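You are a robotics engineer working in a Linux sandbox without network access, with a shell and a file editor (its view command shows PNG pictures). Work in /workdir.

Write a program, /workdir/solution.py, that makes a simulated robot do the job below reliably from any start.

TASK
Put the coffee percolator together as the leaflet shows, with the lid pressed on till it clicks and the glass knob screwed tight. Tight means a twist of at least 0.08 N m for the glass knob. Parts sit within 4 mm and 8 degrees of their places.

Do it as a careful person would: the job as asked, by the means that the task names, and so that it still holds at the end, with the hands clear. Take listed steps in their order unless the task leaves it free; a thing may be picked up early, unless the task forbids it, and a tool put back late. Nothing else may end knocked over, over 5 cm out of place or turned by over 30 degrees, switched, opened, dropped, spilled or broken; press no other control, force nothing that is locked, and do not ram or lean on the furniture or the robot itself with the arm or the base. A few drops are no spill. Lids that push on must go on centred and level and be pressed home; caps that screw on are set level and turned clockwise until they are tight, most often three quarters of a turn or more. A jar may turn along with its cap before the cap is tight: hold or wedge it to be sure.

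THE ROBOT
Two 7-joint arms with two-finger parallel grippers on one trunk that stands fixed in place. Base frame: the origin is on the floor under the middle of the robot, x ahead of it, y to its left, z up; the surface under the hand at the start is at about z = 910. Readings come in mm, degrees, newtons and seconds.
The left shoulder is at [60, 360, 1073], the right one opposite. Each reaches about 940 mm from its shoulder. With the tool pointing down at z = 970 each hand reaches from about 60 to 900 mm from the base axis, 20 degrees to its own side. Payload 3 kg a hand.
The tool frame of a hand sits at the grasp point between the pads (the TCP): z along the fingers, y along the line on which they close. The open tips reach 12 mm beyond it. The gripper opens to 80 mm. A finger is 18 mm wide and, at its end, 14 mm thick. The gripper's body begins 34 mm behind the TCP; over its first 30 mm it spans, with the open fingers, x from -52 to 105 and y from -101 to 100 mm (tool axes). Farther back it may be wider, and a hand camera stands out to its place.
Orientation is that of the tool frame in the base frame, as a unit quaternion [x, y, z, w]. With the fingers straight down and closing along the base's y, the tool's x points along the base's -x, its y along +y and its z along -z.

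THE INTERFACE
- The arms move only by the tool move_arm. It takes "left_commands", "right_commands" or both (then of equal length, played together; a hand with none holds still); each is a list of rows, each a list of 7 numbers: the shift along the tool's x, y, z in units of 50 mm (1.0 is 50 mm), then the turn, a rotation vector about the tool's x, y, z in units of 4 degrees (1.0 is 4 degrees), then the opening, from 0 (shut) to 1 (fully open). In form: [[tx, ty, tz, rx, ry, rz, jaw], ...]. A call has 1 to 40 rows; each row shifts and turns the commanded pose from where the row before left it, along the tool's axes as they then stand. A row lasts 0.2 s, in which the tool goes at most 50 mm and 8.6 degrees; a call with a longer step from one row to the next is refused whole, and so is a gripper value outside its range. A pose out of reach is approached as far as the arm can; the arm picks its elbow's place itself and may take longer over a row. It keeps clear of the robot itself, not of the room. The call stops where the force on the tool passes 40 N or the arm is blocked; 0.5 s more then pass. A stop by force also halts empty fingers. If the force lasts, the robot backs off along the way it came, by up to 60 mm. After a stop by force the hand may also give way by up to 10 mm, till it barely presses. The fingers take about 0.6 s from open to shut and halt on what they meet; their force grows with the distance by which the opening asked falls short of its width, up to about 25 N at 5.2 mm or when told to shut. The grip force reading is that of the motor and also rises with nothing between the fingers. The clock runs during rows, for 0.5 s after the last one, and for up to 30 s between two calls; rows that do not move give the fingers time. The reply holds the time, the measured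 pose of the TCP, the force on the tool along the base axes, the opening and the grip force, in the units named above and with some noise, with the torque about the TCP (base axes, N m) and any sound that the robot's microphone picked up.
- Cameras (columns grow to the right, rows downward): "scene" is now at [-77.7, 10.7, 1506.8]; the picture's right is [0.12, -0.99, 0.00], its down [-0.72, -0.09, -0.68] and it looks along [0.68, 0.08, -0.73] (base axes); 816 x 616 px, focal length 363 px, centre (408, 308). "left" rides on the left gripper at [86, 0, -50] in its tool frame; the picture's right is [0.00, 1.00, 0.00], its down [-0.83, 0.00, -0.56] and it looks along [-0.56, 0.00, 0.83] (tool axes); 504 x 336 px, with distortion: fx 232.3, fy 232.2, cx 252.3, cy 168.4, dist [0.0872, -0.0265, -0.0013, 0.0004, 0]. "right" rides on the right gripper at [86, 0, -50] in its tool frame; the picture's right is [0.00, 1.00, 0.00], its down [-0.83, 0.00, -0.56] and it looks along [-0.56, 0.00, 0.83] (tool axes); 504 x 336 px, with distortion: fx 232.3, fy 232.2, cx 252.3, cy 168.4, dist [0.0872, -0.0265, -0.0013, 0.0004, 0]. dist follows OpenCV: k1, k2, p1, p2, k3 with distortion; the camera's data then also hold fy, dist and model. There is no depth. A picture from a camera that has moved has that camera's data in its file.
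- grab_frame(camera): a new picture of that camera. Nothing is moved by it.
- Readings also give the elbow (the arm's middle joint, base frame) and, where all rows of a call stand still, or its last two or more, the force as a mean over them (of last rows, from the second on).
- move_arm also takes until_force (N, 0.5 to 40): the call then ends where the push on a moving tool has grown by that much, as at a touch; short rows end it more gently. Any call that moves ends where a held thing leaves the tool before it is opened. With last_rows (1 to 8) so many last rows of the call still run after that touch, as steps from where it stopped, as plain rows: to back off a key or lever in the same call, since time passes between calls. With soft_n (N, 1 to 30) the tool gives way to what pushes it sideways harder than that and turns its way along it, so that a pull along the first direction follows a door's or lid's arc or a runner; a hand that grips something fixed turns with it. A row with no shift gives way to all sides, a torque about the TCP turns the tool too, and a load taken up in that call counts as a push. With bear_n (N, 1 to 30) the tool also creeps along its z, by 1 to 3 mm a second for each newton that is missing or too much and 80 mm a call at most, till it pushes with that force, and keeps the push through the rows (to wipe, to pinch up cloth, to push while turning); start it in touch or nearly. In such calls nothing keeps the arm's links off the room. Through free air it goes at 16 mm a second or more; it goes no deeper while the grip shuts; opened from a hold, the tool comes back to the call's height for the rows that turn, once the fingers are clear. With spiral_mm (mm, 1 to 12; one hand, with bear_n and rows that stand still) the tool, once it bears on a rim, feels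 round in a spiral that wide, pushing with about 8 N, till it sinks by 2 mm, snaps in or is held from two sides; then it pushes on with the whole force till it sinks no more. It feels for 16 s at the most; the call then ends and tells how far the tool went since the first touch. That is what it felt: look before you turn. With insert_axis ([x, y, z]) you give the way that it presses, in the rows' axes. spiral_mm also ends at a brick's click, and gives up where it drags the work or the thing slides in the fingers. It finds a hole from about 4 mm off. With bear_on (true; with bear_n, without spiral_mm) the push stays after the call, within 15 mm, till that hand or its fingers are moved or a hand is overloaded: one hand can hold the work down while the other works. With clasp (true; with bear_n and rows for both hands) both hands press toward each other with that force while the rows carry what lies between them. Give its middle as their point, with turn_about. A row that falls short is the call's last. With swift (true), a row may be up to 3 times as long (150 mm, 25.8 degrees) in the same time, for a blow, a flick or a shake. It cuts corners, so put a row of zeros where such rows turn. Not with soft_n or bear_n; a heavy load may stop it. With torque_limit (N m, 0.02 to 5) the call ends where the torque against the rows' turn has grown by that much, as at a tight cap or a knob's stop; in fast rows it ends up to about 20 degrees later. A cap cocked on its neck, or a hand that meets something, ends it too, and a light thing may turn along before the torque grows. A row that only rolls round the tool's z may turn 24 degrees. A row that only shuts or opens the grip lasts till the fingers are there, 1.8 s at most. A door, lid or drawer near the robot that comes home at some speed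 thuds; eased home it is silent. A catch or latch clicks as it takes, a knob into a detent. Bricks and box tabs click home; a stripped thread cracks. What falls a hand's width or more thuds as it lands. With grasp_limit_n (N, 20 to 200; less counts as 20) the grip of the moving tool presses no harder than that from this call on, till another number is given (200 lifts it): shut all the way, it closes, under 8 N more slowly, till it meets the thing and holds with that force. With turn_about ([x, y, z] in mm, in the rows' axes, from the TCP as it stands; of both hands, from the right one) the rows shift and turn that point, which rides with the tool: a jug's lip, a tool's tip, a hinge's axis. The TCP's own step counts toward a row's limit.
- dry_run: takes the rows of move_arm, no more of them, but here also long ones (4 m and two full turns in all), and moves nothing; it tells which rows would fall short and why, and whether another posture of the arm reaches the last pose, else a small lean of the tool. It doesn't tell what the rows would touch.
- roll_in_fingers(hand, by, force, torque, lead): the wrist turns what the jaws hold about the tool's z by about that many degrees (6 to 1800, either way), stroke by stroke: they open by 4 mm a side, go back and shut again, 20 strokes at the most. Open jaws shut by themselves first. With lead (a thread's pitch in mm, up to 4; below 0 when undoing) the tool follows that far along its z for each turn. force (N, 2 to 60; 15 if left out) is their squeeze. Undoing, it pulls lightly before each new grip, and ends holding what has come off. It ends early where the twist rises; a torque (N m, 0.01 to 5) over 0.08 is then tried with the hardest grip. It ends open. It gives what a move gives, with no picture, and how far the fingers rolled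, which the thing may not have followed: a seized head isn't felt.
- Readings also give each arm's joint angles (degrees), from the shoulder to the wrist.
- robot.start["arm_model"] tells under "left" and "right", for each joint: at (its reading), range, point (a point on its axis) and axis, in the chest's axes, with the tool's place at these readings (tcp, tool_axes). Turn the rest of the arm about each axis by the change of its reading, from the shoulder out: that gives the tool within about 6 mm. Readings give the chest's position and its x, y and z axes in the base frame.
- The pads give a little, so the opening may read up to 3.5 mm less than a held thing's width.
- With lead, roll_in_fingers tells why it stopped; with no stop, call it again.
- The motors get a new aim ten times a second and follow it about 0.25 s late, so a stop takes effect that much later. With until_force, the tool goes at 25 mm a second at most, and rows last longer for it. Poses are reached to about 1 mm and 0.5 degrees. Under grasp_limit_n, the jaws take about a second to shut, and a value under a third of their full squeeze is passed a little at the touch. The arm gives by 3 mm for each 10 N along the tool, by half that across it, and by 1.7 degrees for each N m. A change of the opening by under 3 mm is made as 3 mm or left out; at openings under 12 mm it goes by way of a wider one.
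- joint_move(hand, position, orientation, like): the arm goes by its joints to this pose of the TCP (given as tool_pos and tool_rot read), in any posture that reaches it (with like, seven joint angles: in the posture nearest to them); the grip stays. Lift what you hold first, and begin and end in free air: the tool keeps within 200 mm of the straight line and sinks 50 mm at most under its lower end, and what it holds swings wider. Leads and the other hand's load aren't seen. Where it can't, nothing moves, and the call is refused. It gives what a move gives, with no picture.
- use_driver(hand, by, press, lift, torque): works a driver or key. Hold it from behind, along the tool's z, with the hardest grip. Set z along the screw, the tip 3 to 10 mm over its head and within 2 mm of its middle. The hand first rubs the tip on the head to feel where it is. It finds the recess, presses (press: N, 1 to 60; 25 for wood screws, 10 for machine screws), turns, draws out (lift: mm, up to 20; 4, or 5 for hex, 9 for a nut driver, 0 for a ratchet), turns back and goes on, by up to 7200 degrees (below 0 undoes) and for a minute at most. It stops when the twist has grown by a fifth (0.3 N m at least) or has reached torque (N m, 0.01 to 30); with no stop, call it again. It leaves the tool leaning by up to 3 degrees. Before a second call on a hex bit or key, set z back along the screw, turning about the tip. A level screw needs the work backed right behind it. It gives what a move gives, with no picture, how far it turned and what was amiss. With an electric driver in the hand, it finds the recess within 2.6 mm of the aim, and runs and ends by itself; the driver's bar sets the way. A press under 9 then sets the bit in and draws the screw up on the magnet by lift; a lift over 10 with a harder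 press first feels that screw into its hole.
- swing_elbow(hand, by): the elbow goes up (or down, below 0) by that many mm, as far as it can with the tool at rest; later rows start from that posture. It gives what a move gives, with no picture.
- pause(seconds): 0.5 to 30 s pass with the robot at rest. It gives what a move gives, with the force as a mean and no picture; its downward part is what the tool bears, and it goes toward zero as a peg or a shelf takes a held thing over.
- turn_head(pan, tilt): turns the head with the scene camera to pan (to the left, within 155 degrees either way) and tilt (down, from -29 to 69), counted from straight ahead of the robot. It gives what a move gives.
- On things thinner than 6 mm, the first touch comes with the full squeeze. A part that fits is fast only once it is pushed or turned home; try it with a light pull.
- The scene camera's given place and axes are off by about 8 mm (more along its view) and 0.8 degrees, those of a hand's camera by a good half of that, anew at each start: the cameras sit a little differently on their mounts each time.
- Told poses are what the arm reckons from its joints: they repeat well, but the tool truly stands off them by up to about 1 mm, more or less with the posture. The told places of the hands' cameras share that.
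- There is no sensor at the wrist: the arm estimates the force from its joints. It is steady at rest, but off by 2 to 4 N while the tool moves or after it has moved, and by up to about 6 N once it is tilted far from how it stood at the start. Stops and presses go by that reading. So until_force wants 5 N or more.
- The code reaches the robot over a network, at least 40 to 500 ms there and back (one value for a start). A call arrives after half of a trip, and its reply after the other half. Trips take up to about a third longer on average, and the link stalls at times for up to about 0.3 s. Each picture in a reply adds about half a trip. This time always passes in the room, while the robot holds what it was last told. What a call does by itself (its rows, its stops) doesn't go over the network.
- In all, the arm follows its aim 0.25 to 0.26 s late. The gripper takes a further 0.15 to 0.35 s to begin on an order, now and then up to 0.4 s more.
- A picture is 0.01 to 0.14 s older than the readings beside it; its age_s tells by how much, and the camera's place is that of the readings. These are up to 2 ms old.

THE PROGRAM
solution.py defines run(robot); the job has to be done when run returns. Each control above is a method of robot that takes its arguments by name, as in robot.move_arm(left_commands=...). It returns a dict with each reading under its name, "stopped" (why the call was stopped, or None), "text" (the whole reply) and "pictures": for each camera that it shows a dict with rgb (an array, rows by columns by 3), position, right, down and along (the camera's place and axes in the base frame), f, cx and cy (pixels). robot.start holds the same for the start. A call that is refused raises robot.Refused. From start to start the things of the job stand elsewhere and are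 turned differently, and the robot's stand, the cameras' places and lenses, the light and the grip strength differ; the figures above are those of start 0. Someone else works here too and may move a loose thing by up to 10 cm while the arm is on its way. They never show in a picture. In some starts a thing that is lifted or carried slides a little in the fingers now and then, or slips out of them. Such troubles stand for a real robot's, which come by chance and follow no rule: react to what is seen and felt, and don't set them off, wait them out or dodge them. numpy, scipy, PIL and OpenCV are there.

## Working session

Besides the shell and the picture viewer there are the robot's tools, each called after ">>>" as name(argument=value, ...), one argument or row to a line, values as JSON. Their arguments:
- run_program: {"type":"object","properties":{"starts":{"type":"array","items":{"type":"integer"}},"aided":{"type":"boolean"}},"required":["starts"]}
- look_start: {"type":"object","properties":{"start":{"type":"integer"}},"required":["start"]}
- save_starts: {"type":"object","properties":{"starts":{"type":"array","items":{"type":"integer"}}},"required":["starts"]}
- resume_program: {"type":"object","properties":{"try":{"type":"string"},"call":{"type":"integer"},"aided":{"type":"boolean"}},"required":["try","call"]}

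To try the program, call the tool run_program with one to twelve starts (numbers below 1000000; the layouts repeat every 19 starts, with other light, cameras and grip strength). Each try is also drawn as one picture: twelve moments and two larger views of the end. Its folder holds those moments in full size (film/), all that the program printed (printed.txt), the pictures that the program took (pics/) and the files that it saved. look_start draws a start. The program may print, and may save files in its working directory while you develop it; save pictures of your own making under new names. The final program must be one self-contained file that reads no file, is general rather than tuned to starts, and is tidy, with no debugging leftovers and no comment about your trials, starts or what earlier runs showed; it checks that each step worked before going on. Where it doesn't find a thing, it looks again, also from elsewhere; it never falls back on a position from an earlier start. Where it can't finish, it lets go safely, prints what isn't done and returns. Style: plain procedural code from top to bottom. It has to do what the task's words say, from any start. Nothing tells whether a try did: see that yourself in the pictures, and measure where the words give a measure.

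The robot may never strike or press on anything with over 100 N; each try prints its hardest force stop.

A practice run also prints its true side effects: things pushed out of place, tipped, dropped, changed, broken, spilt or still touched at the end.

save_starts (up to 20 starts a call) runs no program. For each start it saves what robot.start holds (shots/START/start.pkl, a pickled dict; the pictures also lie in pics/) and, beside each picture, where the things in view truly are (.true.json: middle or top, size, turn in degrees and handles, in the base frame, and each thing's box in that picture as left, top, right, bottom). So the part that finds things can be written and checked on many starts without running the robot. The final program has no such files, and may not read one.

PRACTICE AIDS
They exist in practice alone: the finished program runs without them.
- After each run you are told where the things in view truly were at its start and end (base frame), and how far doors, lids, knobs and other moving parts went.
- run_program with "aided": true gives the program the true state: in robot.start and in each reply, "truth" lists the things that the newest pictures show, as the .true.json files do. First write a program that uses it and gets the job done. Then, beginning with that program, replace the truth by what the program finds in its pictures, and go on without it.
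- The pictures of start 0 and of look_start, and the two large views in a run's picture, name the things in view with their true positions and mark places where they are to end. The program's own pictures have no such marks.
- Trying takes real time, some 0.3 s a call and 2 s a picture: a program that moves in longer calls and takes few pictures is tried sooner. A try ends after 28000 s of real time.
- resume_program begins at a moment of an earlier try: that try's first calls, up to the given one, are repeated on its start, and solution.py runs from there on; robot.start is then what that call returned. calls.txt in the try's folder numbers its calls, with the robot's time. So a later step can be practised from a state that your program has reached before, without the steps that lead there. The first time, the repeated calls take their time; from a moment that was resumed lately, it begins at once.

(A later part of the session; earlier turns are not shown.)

View /workdir/view/m0.png

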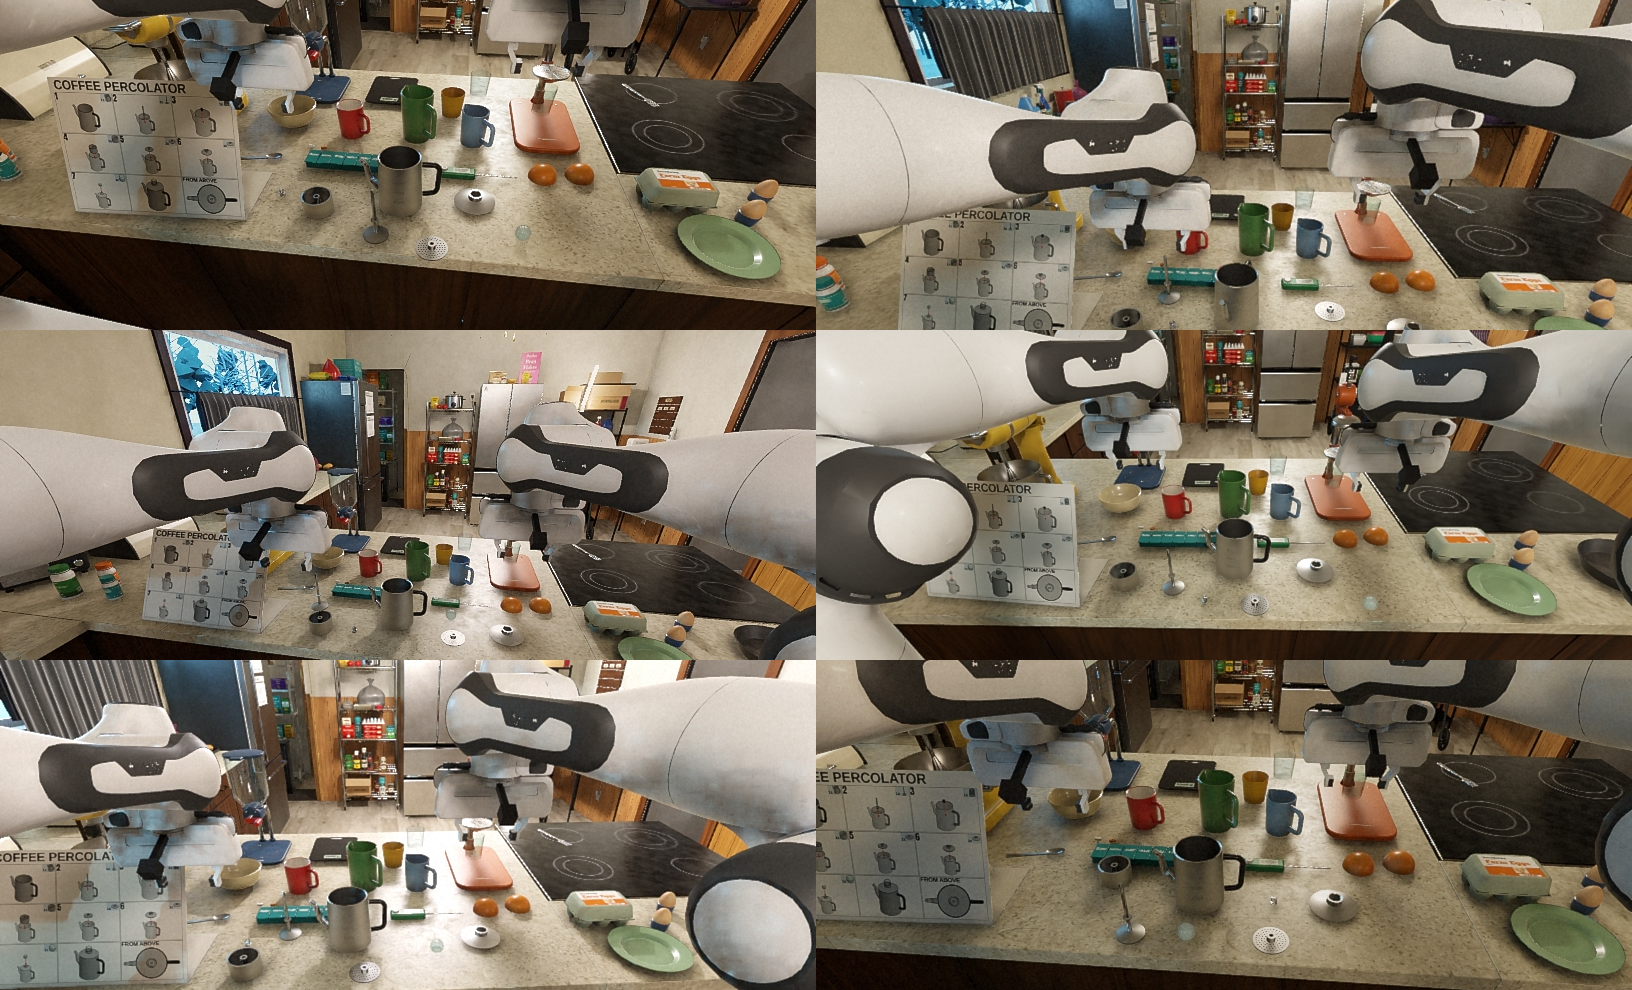

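View /workdir/view/m6.png

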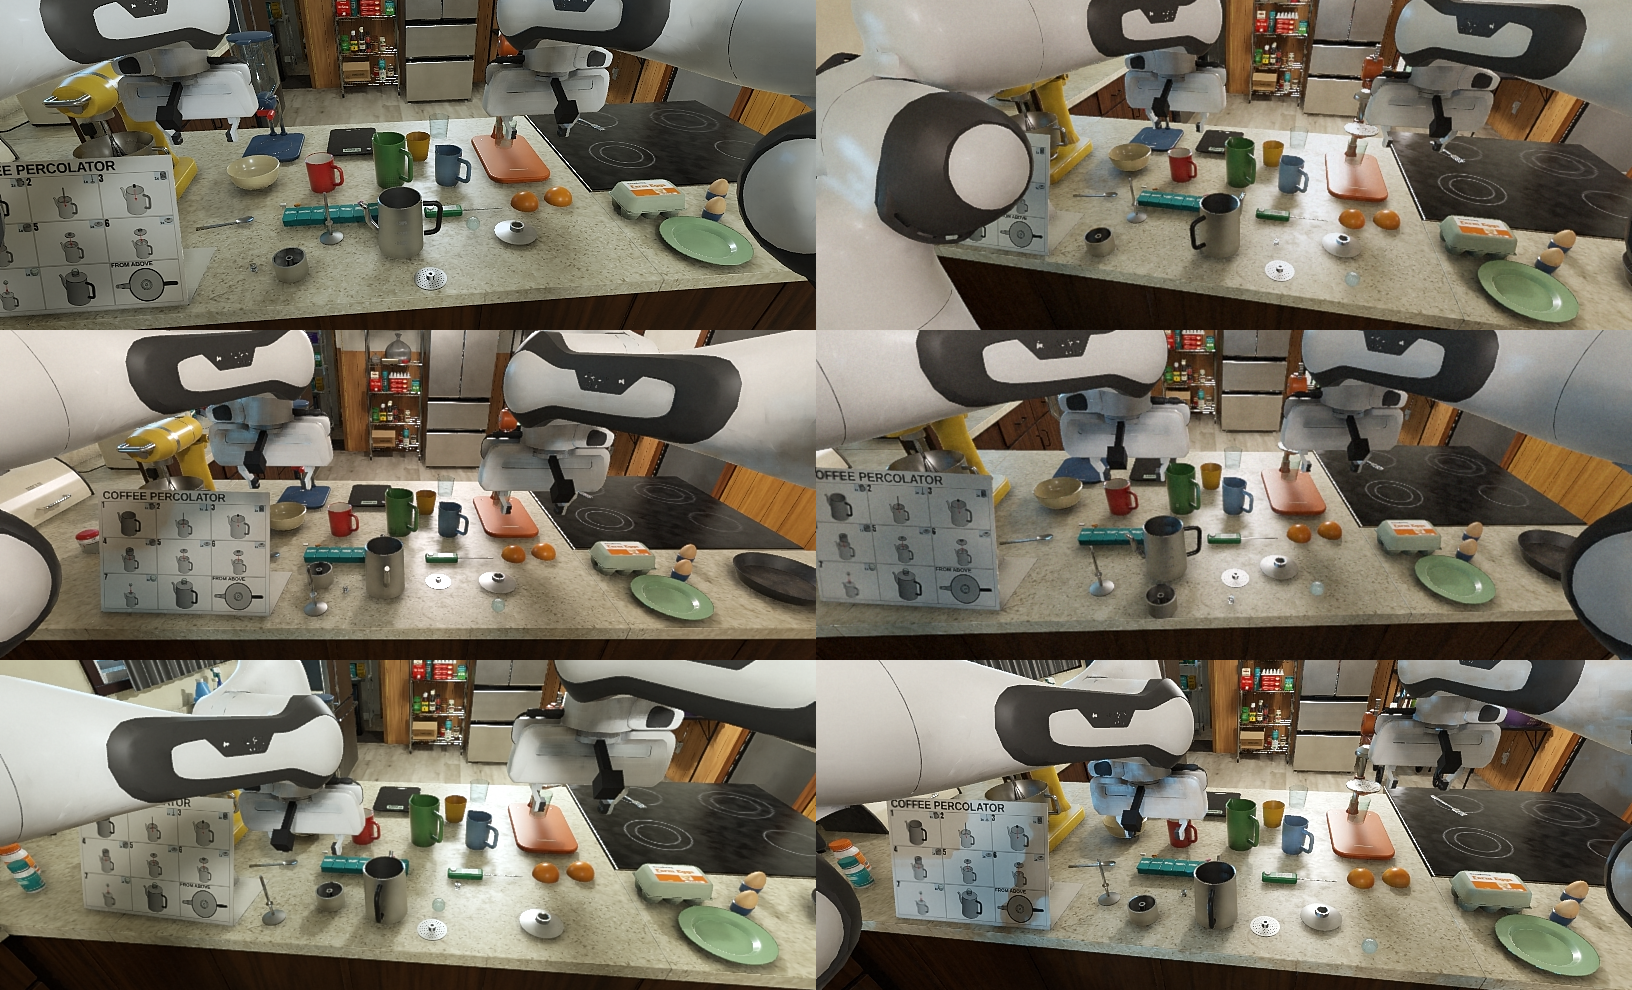

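View /workdir/view/m12.png

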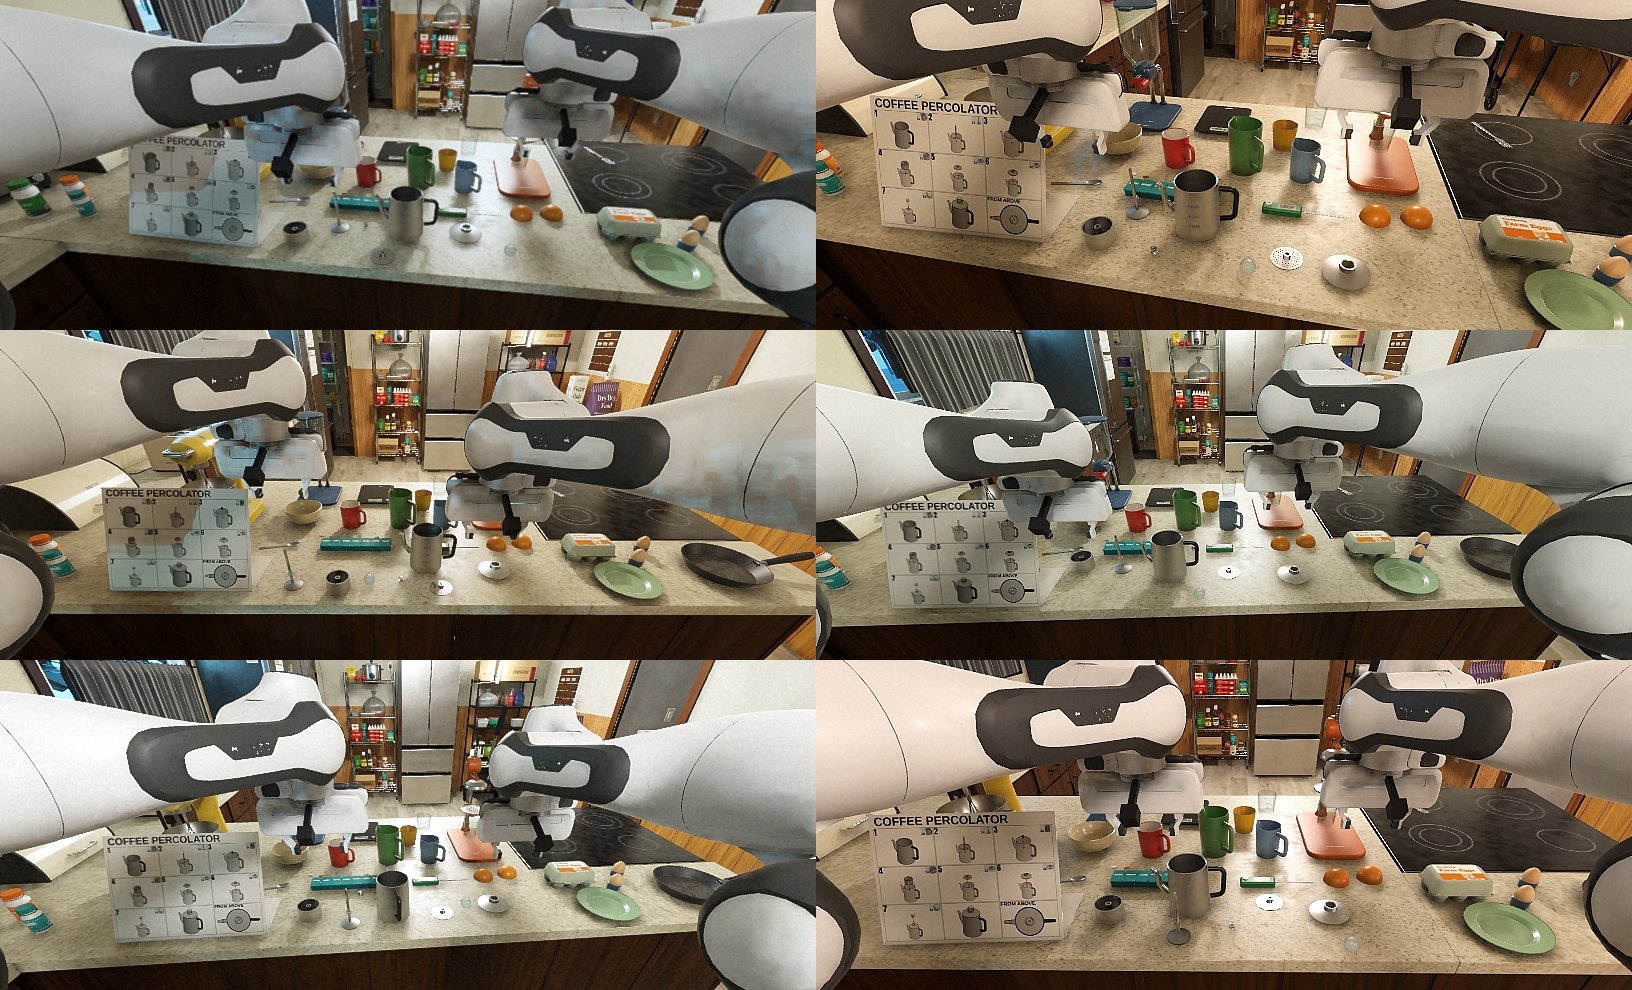

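```bash
cd /workdir; mkdir -p dev; cat > dev/lib0.py <<'E'
import numpy as np, cv2, pickle
from scipy.spatial.transform import Rotation as Rot
S={}
def note(r):
    S['r']=r
    return r
def pose(h):
    r=S['r']
    return np.array(r[h+'_tool_pos'],float), Rot.from_quat(r[h+'_tool_rot']).as_matrix()
def down(yaw=0,tilt=0,roll=0):
    return Rot.from_euler('z',yaw,degrees=True).as_matrix()@Rot.from_euler('y',-tilt,degrees=True).as_matrix()@Rot.from_euler('x',roll,degrees=True).as_matrix()@np.diag([-1.,1,-1])
def rows_to(p0,R0,p1,R1,jaw,step=40,turn=7.5):
    rv=Rot.from_matrix(R0.T@R1).as_rotvec()
    n=int(max(1,np.ceil(np.linalg.norm(p1-p0)/step),np.ceil(np.degrees(np.linalg.norm(rv))/turn)))
    rows=[]
    for i in range(n):
        R=R0@Rot.from_rotvec(rv*i/n).as_matrix()
        rows.append([float(v) for v in list(R.T@(p1-p0)/n/50)+list(np.degrees(rv)/n/4)+[jaw]])
    return rows
def go(robot,h,p,R=None,jaw=None,step=40,still=1,**kw):
    p0,R0=pose(h)
    if R is None: R=R0
    if jaw is None: jaw=S.get('jaw'+h,1.0)
    S['jaw'+h]=jaw
    rows=rows_to(p0,R0,np.array(p,float),R,jaw,step)+[[0,0,0,0,0,0,jaw]]*still
    for i in range(0,len(rows),40):
        r=note(robot.move_arm(**{h+'_commands':rows[i:i+40]},**kw))
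        if r['stopped']: break
    p2,R2=pose(h)
    print('go',h,np.round(p,1),'err',np.round(p2-p,1),round(np.degrees(Rot.from_matrix(R2.T@R).magnitude()),2),'stop',r['stopped'],'F',r[h+'_contact_force'],'w',r[h+'_grip_width'],r[h+'_gripper_force'],'t',r['time_s'],list(r.get('pictures',{})))
    return r
CAM=np.array([86.,0,-50])
def shot(robot,cam,name):
    r=robot.grab_frame(camera=cam)
    pickle.dump(r,open(name+'.pkl','wb'))
    cv2.imwrite(name+'.png',r['pictures'][cam]['rgb'][:,:,::-1])
    return r
def truth(r,name):
    t=r['truth']
    if isinstance(t,dict): t=t.get('things',t)
    for x in t:
        if x['name']==name: return x
E
cat > dev/e1.py <<'E'
def run(robot):
    note(robot.start)
    print(robot.start.keys())
    print(robot.start.get('truth'))
    print([a for a in dir(robot)])
    R=down(3,35)
    r=go(robot,'left',[380,420,1250],R)
    print(r['text'])
    go(robot,'left',np.array([280,680,1160])-R@CAM,R)
    r=shot(robot,'left','leaf_all')
    print(r.keys()); print(r['text'])
    k=0
    for z,x in ((1170,420),(1090,385),(1020,355)):
        for y in (810,680,550):
            go(robot,'left',np.array([x,y,z])-R@CAM,R)
            shot(robot,'left','leaf_%d'%k); k+=1
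E
cat dev/lib0.py dev/e1.py > solution.py
```

```text
(no output)
```

>>> run_program(
  starts=[0],
  aided=true,
)

```text
start 0: the program ran to its end; ended at 24 s after 21 calls; force stops 0; side effects: none; picture: runs/002_start0/film.png
truly, at the start (base frame, mm): percolator pot middle [608.0, 112.0, 977.0], turned -87.0 degrees; pump stem middle [489.0, 153.0, 976.0], turned -97.0 degrees; basket spring middle [600.0, 417.0, 918.0], turned 87.0 degrees; coffee basket middle [558.0, 308.0, 933.0], turned 37.0 degrees; spreader plate middle [465.0, 24.0, 918.0], turned 37.0 degrees; percolator lid middle [631.0, -68.0, 925.0], turned -105.0 degrees; glass knob middle [526.0, -175.0, 925.0], turned -79.0 degrees; monday lid of the morning pill organizer middle [745.0, 342.0, 936.0], turned to -0.0 degrees (shut 0.0, open 110.0); sunday lid of the morning pill organizer middle [745.0, 378.0, 936.0], turned to -0.0 degrees (shut 0.0, open 110.0); tuesday lid of the morning pill organizer middle [745.0, 306.0, 936.0], turned to -0.0 degrees (shut 0.0, open 110.0); wednesday lid of the morning pill organizer middle [745.0, 270.0, 936.0], turned to -0.0 degrees (shut 0.0, open 110.0); thursday lid of the morning pill organizer middle [745.0, 234.0, 936.0], turned to -0.0 degrees (shut 0.0, open 110.0); morning pill organizer middle [750.0, 270.0, 922.0], turned -90.0 degrees; friday lid of the morning pill organizer middle [745.0, 198.0, 936.0], turned to -0.0 degrees (shut 0.0, open 110.0); saturday lid of the morning pill organizer middle [745.0, 162.0, 936.0], turned to -0.0 degrees (shut 0.0, open 110.0); percolator leaflet middle [580.0, 684.0, 1043.0], turned -87.0 degrees
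truly, at the end (base frame, mm): percolator pot middle [608.0, 112.0, 977.0], turned -87.0 degrees; pump stem middle [489.0, 153.0, 976.0], turned -97.0 degrees; basket spring middle [600.0, 417.0, 918.0], turned 87.0 degrees; coffee basket middle [558.0, 308.0, 933.0], turned 37.0 degrees; spreader plate middle [465.0, 24.0, 918.0], turned 37.0 degrees; percolator lid middle [631.0, -68.0, 925.0], turned -105.0 degrees; glass knob middle [526.0, -175.0, 925.0], turned -79.0 degrees; percolator leaflet middle [580.0, 684.0, 1043.0], turned -87.0 degrees; teaspoon middle [750.0, 551.0, 914.0], turned -80.0 degrees; sunday lid of the morning pill organizer middle [745.0, 378.0, 936.0], turned to -0.0 degrees (shut 0.0, open 110.0); monday lid of the morning pill organizer middle [745.0, 342.0, 936.0], turned to -0.0 degrees (shut 0.0, open 110.0); tuesday lid of the morning pill organizer middle [745.0, 306.0, 936.0], turned to -0.0 degrees (shut 0.0, open 110.0); white tablet middle [830.0, 415.0, 913.0], turned -90.0 degrees; wednesday lid of the morning pill organizer middle [745.0, 270.0, 936.0], turned to -0.0 degrees (shut 0.0, open 110.0); morning pill organizer middle [750.0, 270.0, 922.0], turned -90.0 degrees; amber capsule middle [825.0, 375.0, 913.0], turned -70.0 degrees
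truly, parts that move: monday lid of the morning pill organizer turns from 0 (shut) to 110 (open) degrees: -0 at the start, -0 to -0 on the way, -0 at the end; sunday lid of the morning pill organizer turns from 0 (shut) to 110 (open) degrees: -0 at the start, -0 to -0 on the way, -0 at the end; tuesday lid of the morning pill organizer turns from 0 (shut) to 110 (open) degrees: -0 at the start, -0 to -0 on the way, -0 at the end; wednesday lid of the morning pill organizer turns from 0 (shut) to 110 (open) degrees: -0 at the start, -0 to -0 on the way, -0 at the end; thursday lid of the morning pill organizer turns from 0 (shut) to 110 (open) degrees: -0 at the start, -0 to -0 on the way, -0 at the end; friday lid of the morning pill organizer turns from 0 (shut) to 110 (open) degrees: -0 at the start, -0 to -0 on the way, -0 at the end; saturday lid of the morning pill organizer turns from 0 (shut) to 110 (open) degrees: -0 at the start, -0 to -0 on the way, -0 at the end; mixer whisk turns from 0 (shut) to 360 (open) degrees: -0 at the start, -0 to -0 on the way, -0 at the end
eepcopy__', '__delattr__', '__dict__', '__dir__', '__doc__', '__eq__', '__firstlineno__', '__format__', '__ge__', '__getattr__', '__getattribute__', '__getstate__', '__gt__', '__hash__', '__init__', '__init_subclass__', '__le__', '__lt__', '__module__', '__ne__', '__new__', '__reduce__', '__reduce_ex__', '__repr__', '__setattr__', '__sizeof__', '__static_attributes__', '__str__', '__subclasshook__', '__weakref__', '_answer', '_n', 'start']
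go left [ 380  420 1250] err [ 0.2 -0.1  0.4] 0.11 stop None F [1.2, -0.9, -0.1] w 80.0 0.0 t 1.8 []
time_s: 1.8
left_tool_pos: [380.2, 419.9, 1250.4]
left_tool_rot: [-0.025, 0.953, 0.007, 0.3]
left_contact_force: [1.2, -0.9, -0.1]
left_wrist_torque: [-0.06, 0.16, 0.31]
left_grip_width: 80.0
left_gripper_force: 0.0
left_joint angles: [-1.7, -64.6, -7.5, 153.7, -5.3, 55.8, -2.4]
left_elbow: [-191.0, 362.8, 1282.0]
right_tool_pos: [506.6, -129.0, 1291.4]
right_tool_rot: [0.0, 1.0, 0.0, 0.0]
right_contact_force: [0.5, 1.2, 0.0]
right_wrist_torque: [-0.08, -0.06, 0.09]
right_grip_width: 80.0
right_gripper_force: 0.0
right_joint angles: [21.3, -8.5, 5.4, 95.8, 0.8, 92.7, 26.7]
right_elbow: [89.0, -339.9, 1397.9]
left joints allow a turn about the tool's z of: [250.0, -170.0]
chest position: [-0.3, -0.1, 1072.9]
chest axes: [[1.0, 0.0002, 0.0], [-0.0002, 1.0, 0.0], [0.0, 0.0, 1.0]]
head pan, tilt: [7.1, 46.8]
go left [ 379.   685.2 1168.4] err [ 0.3  0.4 -0.1] 0.18 stop None F [2.1, -0.5, 0.3] w 80.0 0.0 t 4.0 []
dict_keys(['stopped', 'text', 'taken', 'truth', 'pictures'])
taken
go left [ 519.   815.2 1178.4] err [-0.3  0.   1.7] 0.34 stop None F [0.9, -2.3, 0.4] w 80.0 0.1 t 6.8 []
go left [ 519.   685.2 1178.4] err [ 0.5  0.1 -0.8] 0.33 stop None F [-0.7, -1.6, -0.5] w 80.0 0.0 t 9.3 []
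go left [ 519.   555.2 1178.4] err [ 0.1 -0.6  0.6] 0.09 stop None F [-1.5, 0.1, 2.2] w 80.0 0.1 t 11.1 []
go left [ 484.   815.2 1098.4] err [ 0.8  0.  -0.4] 0.13 stop None F [-0.5, -1.1, 0.6] w 80.0 0.0 t 13.6 []
go left [ 484.   685.2 1098.4] err [-0.4 -0.3 -0.1] 0.15 stop None F [-0.6, -1.4, 0.4] w 80.0 0.0 t 15.4 []
go left [ 484.   555.2 1098.4] err [-0.9  0.   0.6] 0.27 stop None F [0.9, 0.2, 0.1] w 80.0 0.1 t 17.1 []
go left [ 454.   815.2 1028.4] err [ 0.6  0.1 -1.5] 0.26 stop None F [-0.1, -0.4, 0.0] w 80.0 0.0 t 19.7 []
go left [ 454.   685.2 1028.4] err [ 0.1 -0.3  0.4] 0.06 stop None F [-1.0, -0.9, 0.4] w 80.0 0.0 t 21.5 []
go left [ 454.   555.2 1028.4] err [ 0.  -0.1 -0.4] 0.06 stop None F [-1.2, 0.2, 1.9] w 80.0 0.1 t 23.3 []
```

```bash
cd /workdir; ls -R runs/002_start0 | head -70; head -c 1500 runs/002_start0/printed.txt; cat runs/002_start0/calls.txt | head
python3 -c "
from PIL import Image
im=Image.open('runs/002_start0/leaf_all.png'); im.resize((1512,1008),Image.LANCZOS).save('view/a.png')
W=Image.new('RGB',(504*3,336*3))
for k in range(9): W.paste(Image.open(f'runs/002_start0/leaf_{k}.png'),((k%3)*504,(k//3)*336))
W.save('view/b.png')
"
```

```text
runs/002_start0:
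calls.txt
film
film.png
leaf_0.pkl
leaf_0.png
leaf_1.pkl
leaf_1.png
leaf_2.pkl
leaf_2.png
leaf_3.pkl
leaf_3.png
leaf_4.pkl
leaf_4.png
leaf_5.pkl
leaf_5.png
leaf_6.pkl
leaf_6.png
leaf_7.pkl
leaf_7.png
leaf_8.pkl
leaf_8.png
leaf_all.pkl
leaf_all.png
pics
printed.txt
solution.py

runs/002_start0/film:
00_0s.png
01_0s.png
02_7s.png
03_7s.png
04_7s.png
05_14s.png
06_14s.png
07_20s.png
08_20s.png
09_20s.png
10_24s.png
11_24s.png

runs/002_start0/pics:
000_left.json
000_left.png
000_right.json
000_right.png
000_scene.json
000_scene.png
003_left.json
003_left.png
006_left.json
006_left.png
008_left.json
008_left.png
010_left.json
010_left.png
013_left.json
013_left.png
015_left.json
015_left.png
017_left.json
017_left.png
020_left.json
020_left.png
022_left.json
022_left.png
024_left.json
024_left.png
dict_keys(['stopped', 'text', 'time_s', 'left_tool_pos', 'left_tool_rot', 'left_contact_force', 'left_wrist_torque', 'left_grip_width', 'left_gripper_force', 'left_joint angles', 'left_elbow', 'right_tool_pos', 'right_tool_rot', 'right_contact_force', 'right_wrist_torque', 'right_grip_width', 'right_gripper_force', 'right_joint angles', 'right_elbow', 'chest position', 'chest axes', 'head pan, tilt', 'truth', 'pictures', 'arm_model'])
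[{'name': 'percolator pot', 'centre': [608.0, 112.0, 977.0], 'size': [193.0, 108.0, 135.0], 'yaw': -87.0, 'tilt': 0, 'foot_top_z': [910.0, 1045.0], 'handles': [[613.0, 24.0, 990.0]]}, {'name': 'pump stem', 'centre': [489.0, 153.0, 976.0], 'size': [58.0, 58.0, 132.0], 'yaw': -97.0, 'tilt': 0, 'foot_top_z': [910.0, 1042.0]}, {'name': 'basket spring', 'centre': [600.0, 417.0, 918.0], 'size': [15.0, 15.0, 16.0], 'yaw': 87.0, 'tilt': 0, 'foot_top_z': [910.0, 926.0]}, {'name': 'coffee basket', 'centre': [558.0, 308.0, 933.0], 'size': [72.0, 72.0, 45.0], 'yaw': 37.0, 'tilt': 0, 'foot_top_z': [910.0, 955.0]}, {'name': 'spreader plate', 'centre': [465.0, 24.0, 918.0], 'size': [72.0, 72.0, 16.0], 'yaw': 37.0, 'tilt': 0, 'foot_top_z': [910.0, 926.0], 'handles': [[465.0, 24.0, 920.0]]}, {'name': 'percolator lid', 'centre': [631.0, -68.0, 925.0], 'size': [102.0, 102.0, 31.0], 'yaw': -105.0, 'tilt': 0, 'foot_top_z': [910.0, 941.0], 'handles': [[631.0, -68.0, 935.0]]}, {'name': 'glass knob', 'centre': [526.0, -175.0, 925.0], 'size': [34.0, 34.0, 31.0], 'yaw': 1 1.8 s move_arm
2 4.0 s move_arm
3 4.1 s grab_frame
4 6.8 s move_arm
5 6.9 s grab_frame
6 9.3 s move_arm
7 9.4 s grab_frame
8 11.1 s move_arm
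9 11.2 s grab_frame
10 13.6 s move_arm
```

View /workdir/view/b.png

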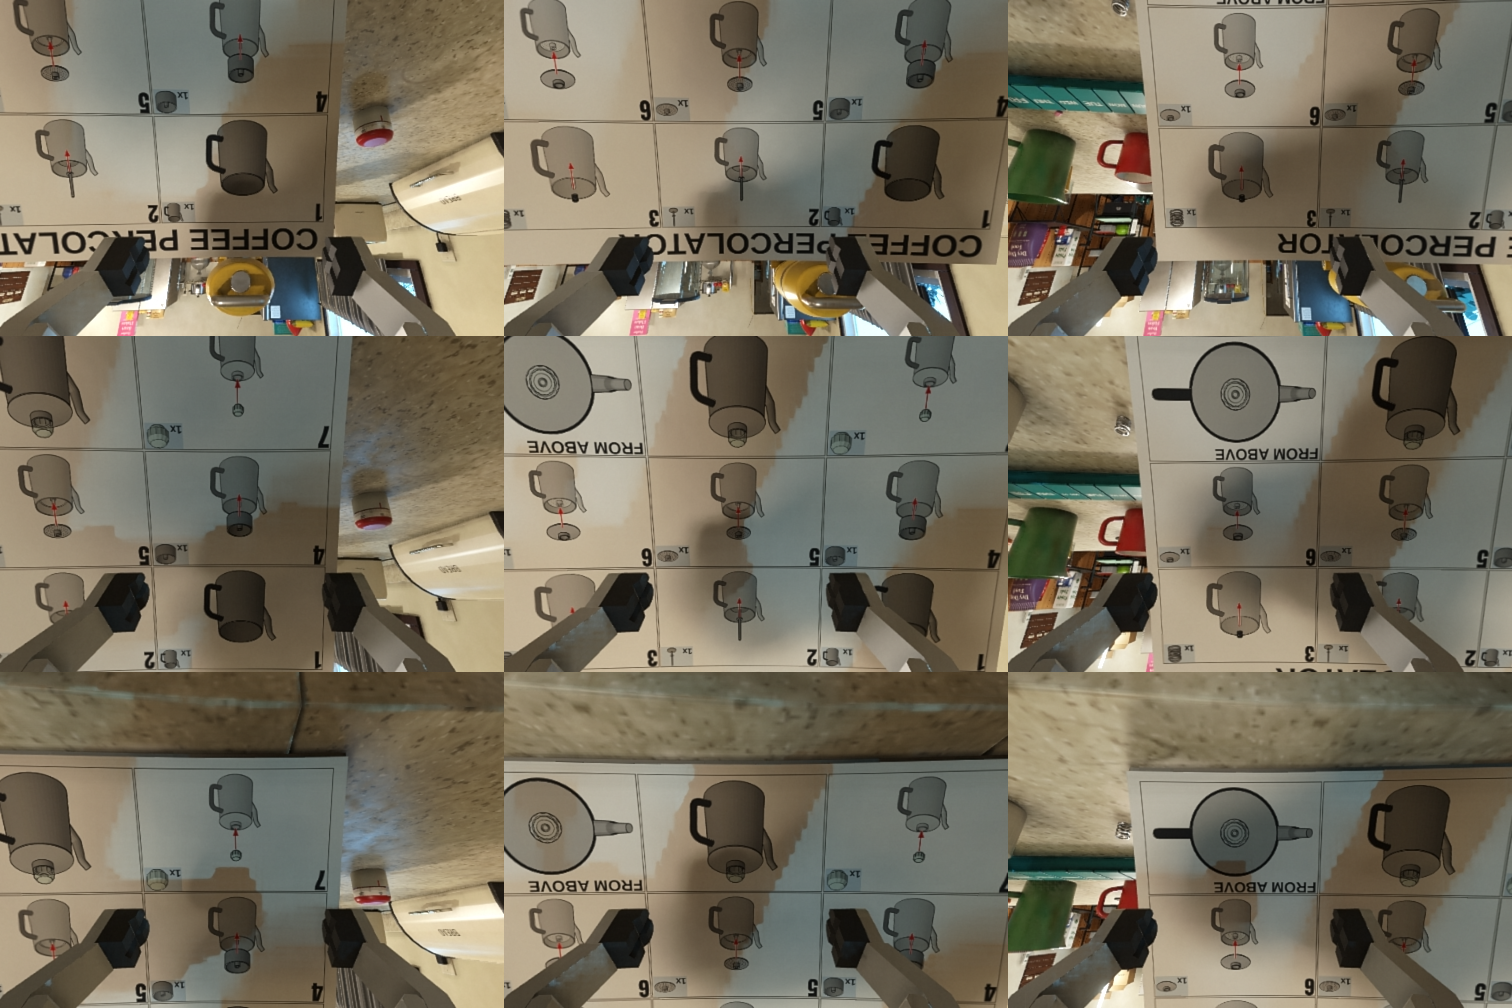

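```bash
cd /workdir; python3 -c "
from PIL import Image, ImageOps
a=Image.open('runs/002_start0/leaf_1.png').rotate(180).crop((0,90,504,336)); b=Image.open('runs/002_start0/leaf_4.png').rotate(180).crop((0,90,504,336))
W=Image.new('RGB',(504,492)); W.paste(ImageOps.autocontrast(a),(0,0)); W.paste(ImageOps.autocontrast(b),(0,246))
W.resize((1386,1353),Image.LANCZOS).save('view/a.png')
"
```

```text
(no output)
```

View /workdir/view/a.png

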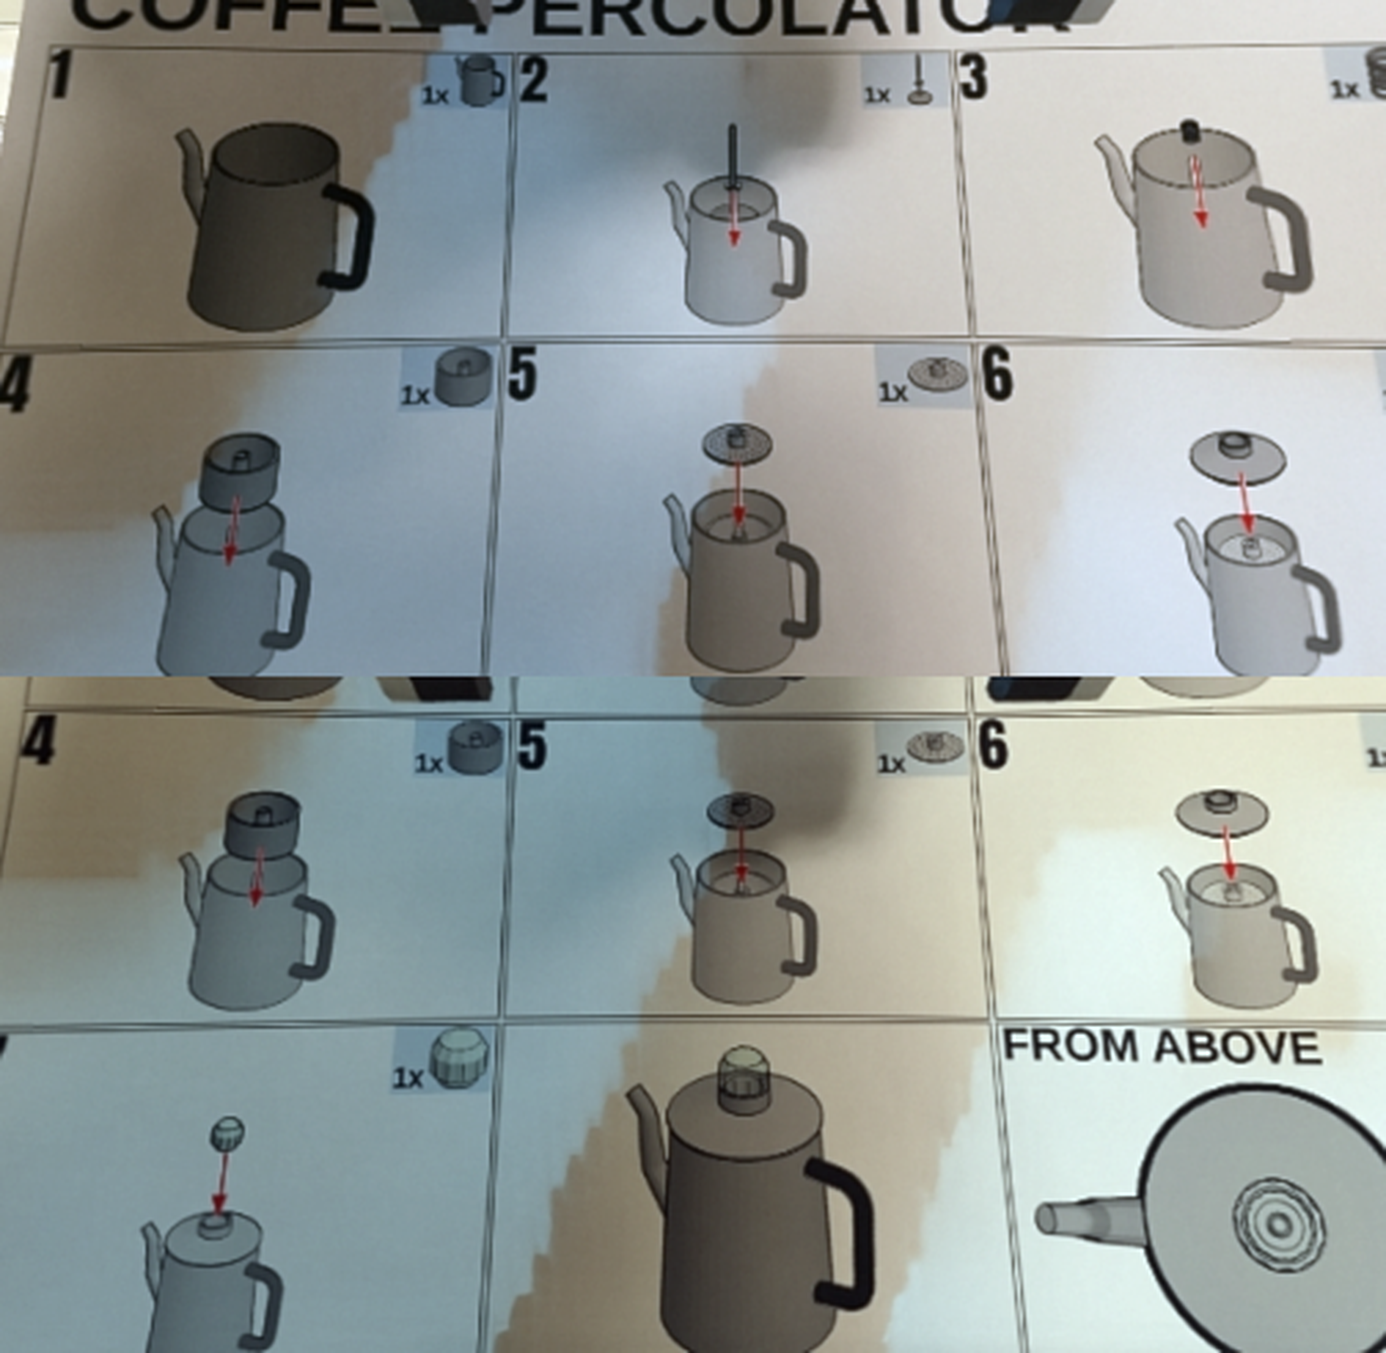

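```bash
cd /workdir; cat > dev/e2.py <<'E'
AL=np.array([-0.5628,0,0.8266])
def lookat(robot,h,target,dist,yaw,tilt,name):
    R=down(yaw,tilt)
    c=np.array(target,float)-R@AL*dist
    go(robot,h,c-R@CAM,R,still=2)
    shot(robot,h,name)
def run(robot):
    note(robot.start)
    go(robot,'right',[450,-330,1291])
    lookat(robot,'left',[600,417,918],150,-20,0,'spring_a')
    lookat(robot,'left',[600,417,918],135,-20,-34,'spring_b')
    lookat(robot,'left',[558,308,955],140,0,-34,'basket_b')
    lookat(robot,'left',[558,308,940],150,0,0,'basket_a')
    go(robot,'left',[500,300,1150])
    lookat(robot,'left',[489,153,1000],180,0,0,'stem_a')
    lookat(robot,'left',[608,112,1045],150,0,-34,'pot_b')
    lookat(robot,'left',[608,112,1045],170,0,0,'pot_a')
    go(robot,'left',[350,200,1150],down(0,20))
    lookat(robot,'left',[489,153,976],170,0,46,'stem_c')
    R=down(0,46)
    go(robot,'left',np.array([390,308,950])-R@CAM-[40,0,0],R,still=2); shot(robot,'left','basket_c')
    go(robot,'left',np.array([350,400,950])-R@CAM,R,still=2); shot(robot,'left','spring_c')
    go(robot,'left',[400,400,1250],down(0,0))
    lookat(robot,'right',[526,-175,925],150,0,0,'knob_a')
    lookat(robot,'right',[526,-175,925],150,0,-34,'knob_b')
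    lookat(robot,'right',[631,-68,935],150,0,-34,'lid_b')
    lookat(robot,'right',[631,-88,935],150,0,0,'lid_a')
    go(robot,'right',[465,-50,1100])
    lookat(robot,'right',[465,4,920],150,0,-34,'plate_b')
    lookat(robot,'right',[465,4,920],150,0,0,'plate_a')
    go(robot,'right',[350,-50,1100],down(0,20))
    go(robot,'right',np.array([320,0,950])-R@CAM,R,still=2); shot(robot,'right','plate_c')
    go(robot,'right',np.array([340,-175,950])-R@CAM,R,still=2); shot(robot,'right','knob_c')
    go(robot,'right',np.array([360,-88,950])-R@CAM,R,still=2); shot(robot,'right','lid_c')
E
cat dev/lib0.py dev/e2.py > solution.py
```

```text
(no output)
```

>>> run_program(
  starts=[0],
  aided=true,
)

```text
start 0: the program ran to its end; ended at 55 s after 44 calls; force stops 2, the hardest at 40 N; side effects: none; picture: runs/003_start0/film.png
truly, at the start (base frame, mm): percolator pot middle [608.0, 112.0, 977.0], turned -87.0 degrees; pump stem middle [489.0, 153.0, 976.0], turned -97.0 degrees; basket spring middle [600.0, 417.0, 918.0], turned 87.0 degrees; coffee basket middle [558.0, 308.0, 933.0], turned 37.0 degrees; spreader plate middle [465.0, 24.0, 918.0], turned 37.0 degrees; percolator lid middle [631.0, -68.0, 925.0], turned -105.0 degrees; glass knob middle [526.0, -175.0, 925.0], turned -79.0 degrees; monday lid of the morning pill organizer middle [745.0, 342.0, 936.0], turned to -0.0 degrees (shut 0.0, open 110.0); sunday lid of the morning pill organizer middle [745.0, 378.0, 936.0], turned to -0.0 degrees (shut 0.0, open 110.0); tuesday lid of the morning pill organizer middle [745.0, 306.0, 936.0], turned to -0.0 degrees (shut 0.0, open 110.0); wednesday lid of the morning pill organizer middle [745.0, 270.0, 936.0], turned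 to -0.0 degrees (shut 0.0, open 110.0); thursday lid of the morning pill organizer middle [745.0, 234.0, 936.0], turned to -0.0 degrees (shut 0.0, open 110.0); morning pill organizer middle [750.0, 270.0, 922.0], turned -90.0 degrees; friday lid of the morning pill organizer middle [745.0, 198.0, 936.0], turned to -0.0 degrees (shut 0.0, open 110.0); saturday lid of the morning pill organizer middle [745.0, 162.0, 936.0], turned to -0.0 degrees (shut 0.0, open 110.0); percolator leaflet middle [580.0, 684.0, 1043.0], turned -87.0 degrees
truly, at the end (base frame, mm): percolator pot middle [609.0, 113.0, 977.0], turned -87.0 degrees; pump stem middle [489.0, 153.0, 976.0], turned -97.0 degrees; basket spring middle [600.0, 417.0, 918.0], turned 87.0 degrees; coffee basket middle [492.0, 276.0, 933.0], turned 38.0 degrees; spreader plate middle [465.0, 24.0, 918.0], turned 37.0 degrees; percolator lid middle [631.0, -68.0, 925.0], turned -105.0 degrees; glass knob middle [526.0, -175.0, 925.0], turned -79.0 degrees; probe thermometer middle [740.0, -75.0, 920.0], turned -90.0 degrees; thermometer button middle [740.0, 14.0, 933.0], slid to -0.0 (shut 0.0, open 4.0); orange half middle [765.0, -250.0, 928.0], turned -90.0 degrees; friday lid of the morning pill organizer middle [745.0, 198.0, 936.0], turned to -0.0 degrees (shut 0.0, open 110.0); orange half middle [780.0, -350.0, 928.0], turned -90.0 degrees; thursday lid of the morning pill organizer middle [745.0, 234.0, 936.0], turned to -0.0 degrees (shut 0.0, open 110.0)
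truly, parts that move: monday lid of the morning pill organizer turns from 0 (shut) to 110 (open) degrees: -0 at the start, -0 to -0 on the way, -0 at the end; sunday lid of the morning pill organizer turns from 0 (shut) to 110 (open) degrees: -0 at the start, -0 to -0 on the way, -0 at the end; tuesday lid of the morning pill organizer turns from 0 (shut) to 110 (open) degrees: -0 at the start, -0 to -0 on the way, -0 at the end; wednesday lid of the morning pill organizer turns from 0 (shut) to 110 (open) degrees: -0 at the start, -0 to -0 on the way, -0 at the end; thursday lid of the morning pill organizer turns from 0 (shut) to 110 (open) degrees: -0 at the start, -0 to -0 on the way, -0 at the end; friday lid of the morning pill organizer turns from 0 (shut) to 110 (open) degrees: -0 at the start, -0 to -0 on the way, -0 at the end; saturday lid of the morning pill organizer turns from 0 (shut) to 110 (open) degrees: -0 at the start, -0 to -0 on the way, -0 at the end; thermometer button slides from 0 (shut) to 4 (open) mm: -0 at the start, -0 to -0 on the way, -0 at the end
-0.7, 1.9, -1.0] w 80.0 0.1 t 5.9 []
go left [ 600.7  308.  1005.5] err [-0.3  0.2  1.1] 0.42 stop None F [-3.6, 2.6, -2.8] w 80.0 0.1 t 8.1 []
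go left [ 559.6  308.  1014. ] err [-0.4 -0.3  0.1] 0.5 stop None F [-1.4, 1.6, -1.2] w 80.0 0.0 t 10.2 []
go left [ 500  300 1150] err [ 0.1  0.6 -0.7] 0.0 stop None F [-2.1, 0.8, -0.3] w 80.0 0.1 t 12.0 []
go left [ 473.7  153.  1098.8] err [ 0.3 -0.9 -0.6] 0.28 stop None F [-0.7, 1.5, -0.6] w 80.0 0.1 t 13.8 []
go left [ 650.7  112.  1105.5] err [0.1 0.4 0.8] 0.51 stop None F [-0.7, 3.4, -4.8] w 80.0 0.0 t 16.4 []
go left [ 598.3  112.  1135.5] err [-0.3 -0.3  0.7] 0.38 stop None F [-1.1, 0.3, -1.3] w 80.0 0.1 t 18.8 []
go left [ 350  200 1150] err [ 0.1  0.  -1.1] 0.39 stop None F [-0.4, -0.6, -0.1] w 80.0 0.0 t 21.1 []
go left [ 417.2  153.  1031.9] err [-0.2 -0.7  0.5] 0.3 stop None F [-2.1, -1.6, 1.5] w 80.0 0.0 t 23.0 []
go left [445.7 308.  977.1] err [ 0.5  0.7 -0.1] 0.27 stop None F [1.2, -1.1, 1.0] w 80.0 0.1 t 27.3 []
go left [445.7 400.  977.1] err [-1.2 -0.2 -0. ] 0.15 stop None F [0.2, 0.3, 2.0] w 80.0 0.2 t 29.1 []
go left [ 400  400 1250] err [-0.4 -1.4  0. ] 0.47 stop None F [-0.5, -0.2, 0.1] w 80.0 0.1 t 31.7 []
go right [ 527.6 -175.   999. ] err [-0.1  0.5 -0.7] 0.0 stop None F [1.7, 1.3, 0.6] w 80.0 0.0 t 34.5 []
go right [ 568.7 -175.   985.5] err [-0.6 -0.9 -0.2] 0.24 stop None F [0.0, -0.9, -1.6] w 80.0 0.0 t 36.7 []
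go right [673.7 -68.  995.5] err [-3.8 -4.3 -0.7] 0.18 stop None F [0.0, -0.9, -1.4] w 80.0 0.1 t 38.7 []
go right [ 632.6  -88.  1009. ] err [-0.3  0.5 -0.3] 0.26 stop None F [1.1, 1.7, -0.2] w 80.0 0.0 t 41.1 []
go right [ 465  -50 1100] err [0.3 0.1 0.2] 0.11 stop None F [0.0, 1.6, 0.9] w 80.0 0.1 t 43.1 []
go right [507.7   4.  980.5] err [-2.1 -3.4  5.4] 1.77 stop stopped in row 7 (right hand): the force on the tool passed its limit at 40 N (the readings are from after the stop); the commanded pose is now the measured one F [-0.4, -0.5, -1.1] w 80.0 0.1 t 45.0 []
go right [466.6   4.  994. ] err [ 0.1  0.2 -0.1] 0.26 stop None F [2.0, 0.9, 1.2] w 80.0 0.0 t 47.2 []
go right [ 350  -50 1100] err [-0.4  0.3 -0.7] 0.33 stop None F [0.4, 2.3, 0.4] w 80.0 0.0 t 49.1 []
go right [415.7   0.  977.1] err [0.3 0.8 0.4] 0.26 stop None F [2.6, 3.5, 0.7] w 80.0 0.0 t 51.0 []
go right [ 435.7 -175.   977.1] err [ 0.7 -0.5 -0.1] 0.37 stop None F [1.9, 4.1, 1.1] w 80.0 0.0 t 53.3 []
go right [455.7 -88.  977.1] err [-0.3  0.4  0.5] 0.26 stop None F [2.1, 3.3, -0.4] w 80.0 0.1 t 55.1 []
```

```bash
cd /workdir; head -3 runs/003_start0/printed.txt; cat > tools/mont.py <<'E'
import sys
from PIL import Image, ImageDraw
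out=sys.argv[1]; cols=int(sys.argv[2]); sc=float(sys.argv[3]); fs=sys.argv[4:]
ims=[Image.open(f).convert('RGB') for f in fs]
w=int(max(i.width for i in ims)*sc); h=int(max(i.height for i in ims)*sc)
W=Image.new('RGB',(w*cols,h*((len(ims)+cols-1)//cols)))
for k,(i,f) in enumerate(zip(ims,fs)):
    i=i.resize((int(i.width*sc),int(i.height*sc)),Image.LANCZOS)
    ImageDraw.Draw(i).text((4,4),f.split('/')[-1],fill=(255,255,0))
    W.paste(i,((k%cols)*w,(k//cols)*h))
W.save(out)
E
cd runs/003_start0; python3 ../../tools/mont.py ../../view/a.png 3 1.1 spring_?.png basket_?.png stem_?.png pot_a.png;  python3 ../../tools/mont.py ../../view/b.png 3 1.1 knob_?.png lid_?.png plate_?.png pot_b.png
```

```text
go right [ 450 -330 1291] err [ 0.  -0.3 -0.2] 0.0 stop None F [0.3, 1.5, 0.0] w 80.0 0.0 t 2.1 []
go left [601.5 416.5 992. ] err [ 0.4  0.  -0.1] 0.18 stop None F [-1.1, 0.2, -1.7] w 80.0 0.0 t 4.5 []
go left [640.2 402.4 963.5] err [-28.4   9.5  23.3] 26.18 stop stopped in row 3 (left hand): the force on the tool passed its limit at 40 N (the readings are from after the stop); the commanded pose is now the measured one F [-0.7, 1.9, -1.0] w 80.0 0.1 t 5.9 []
```

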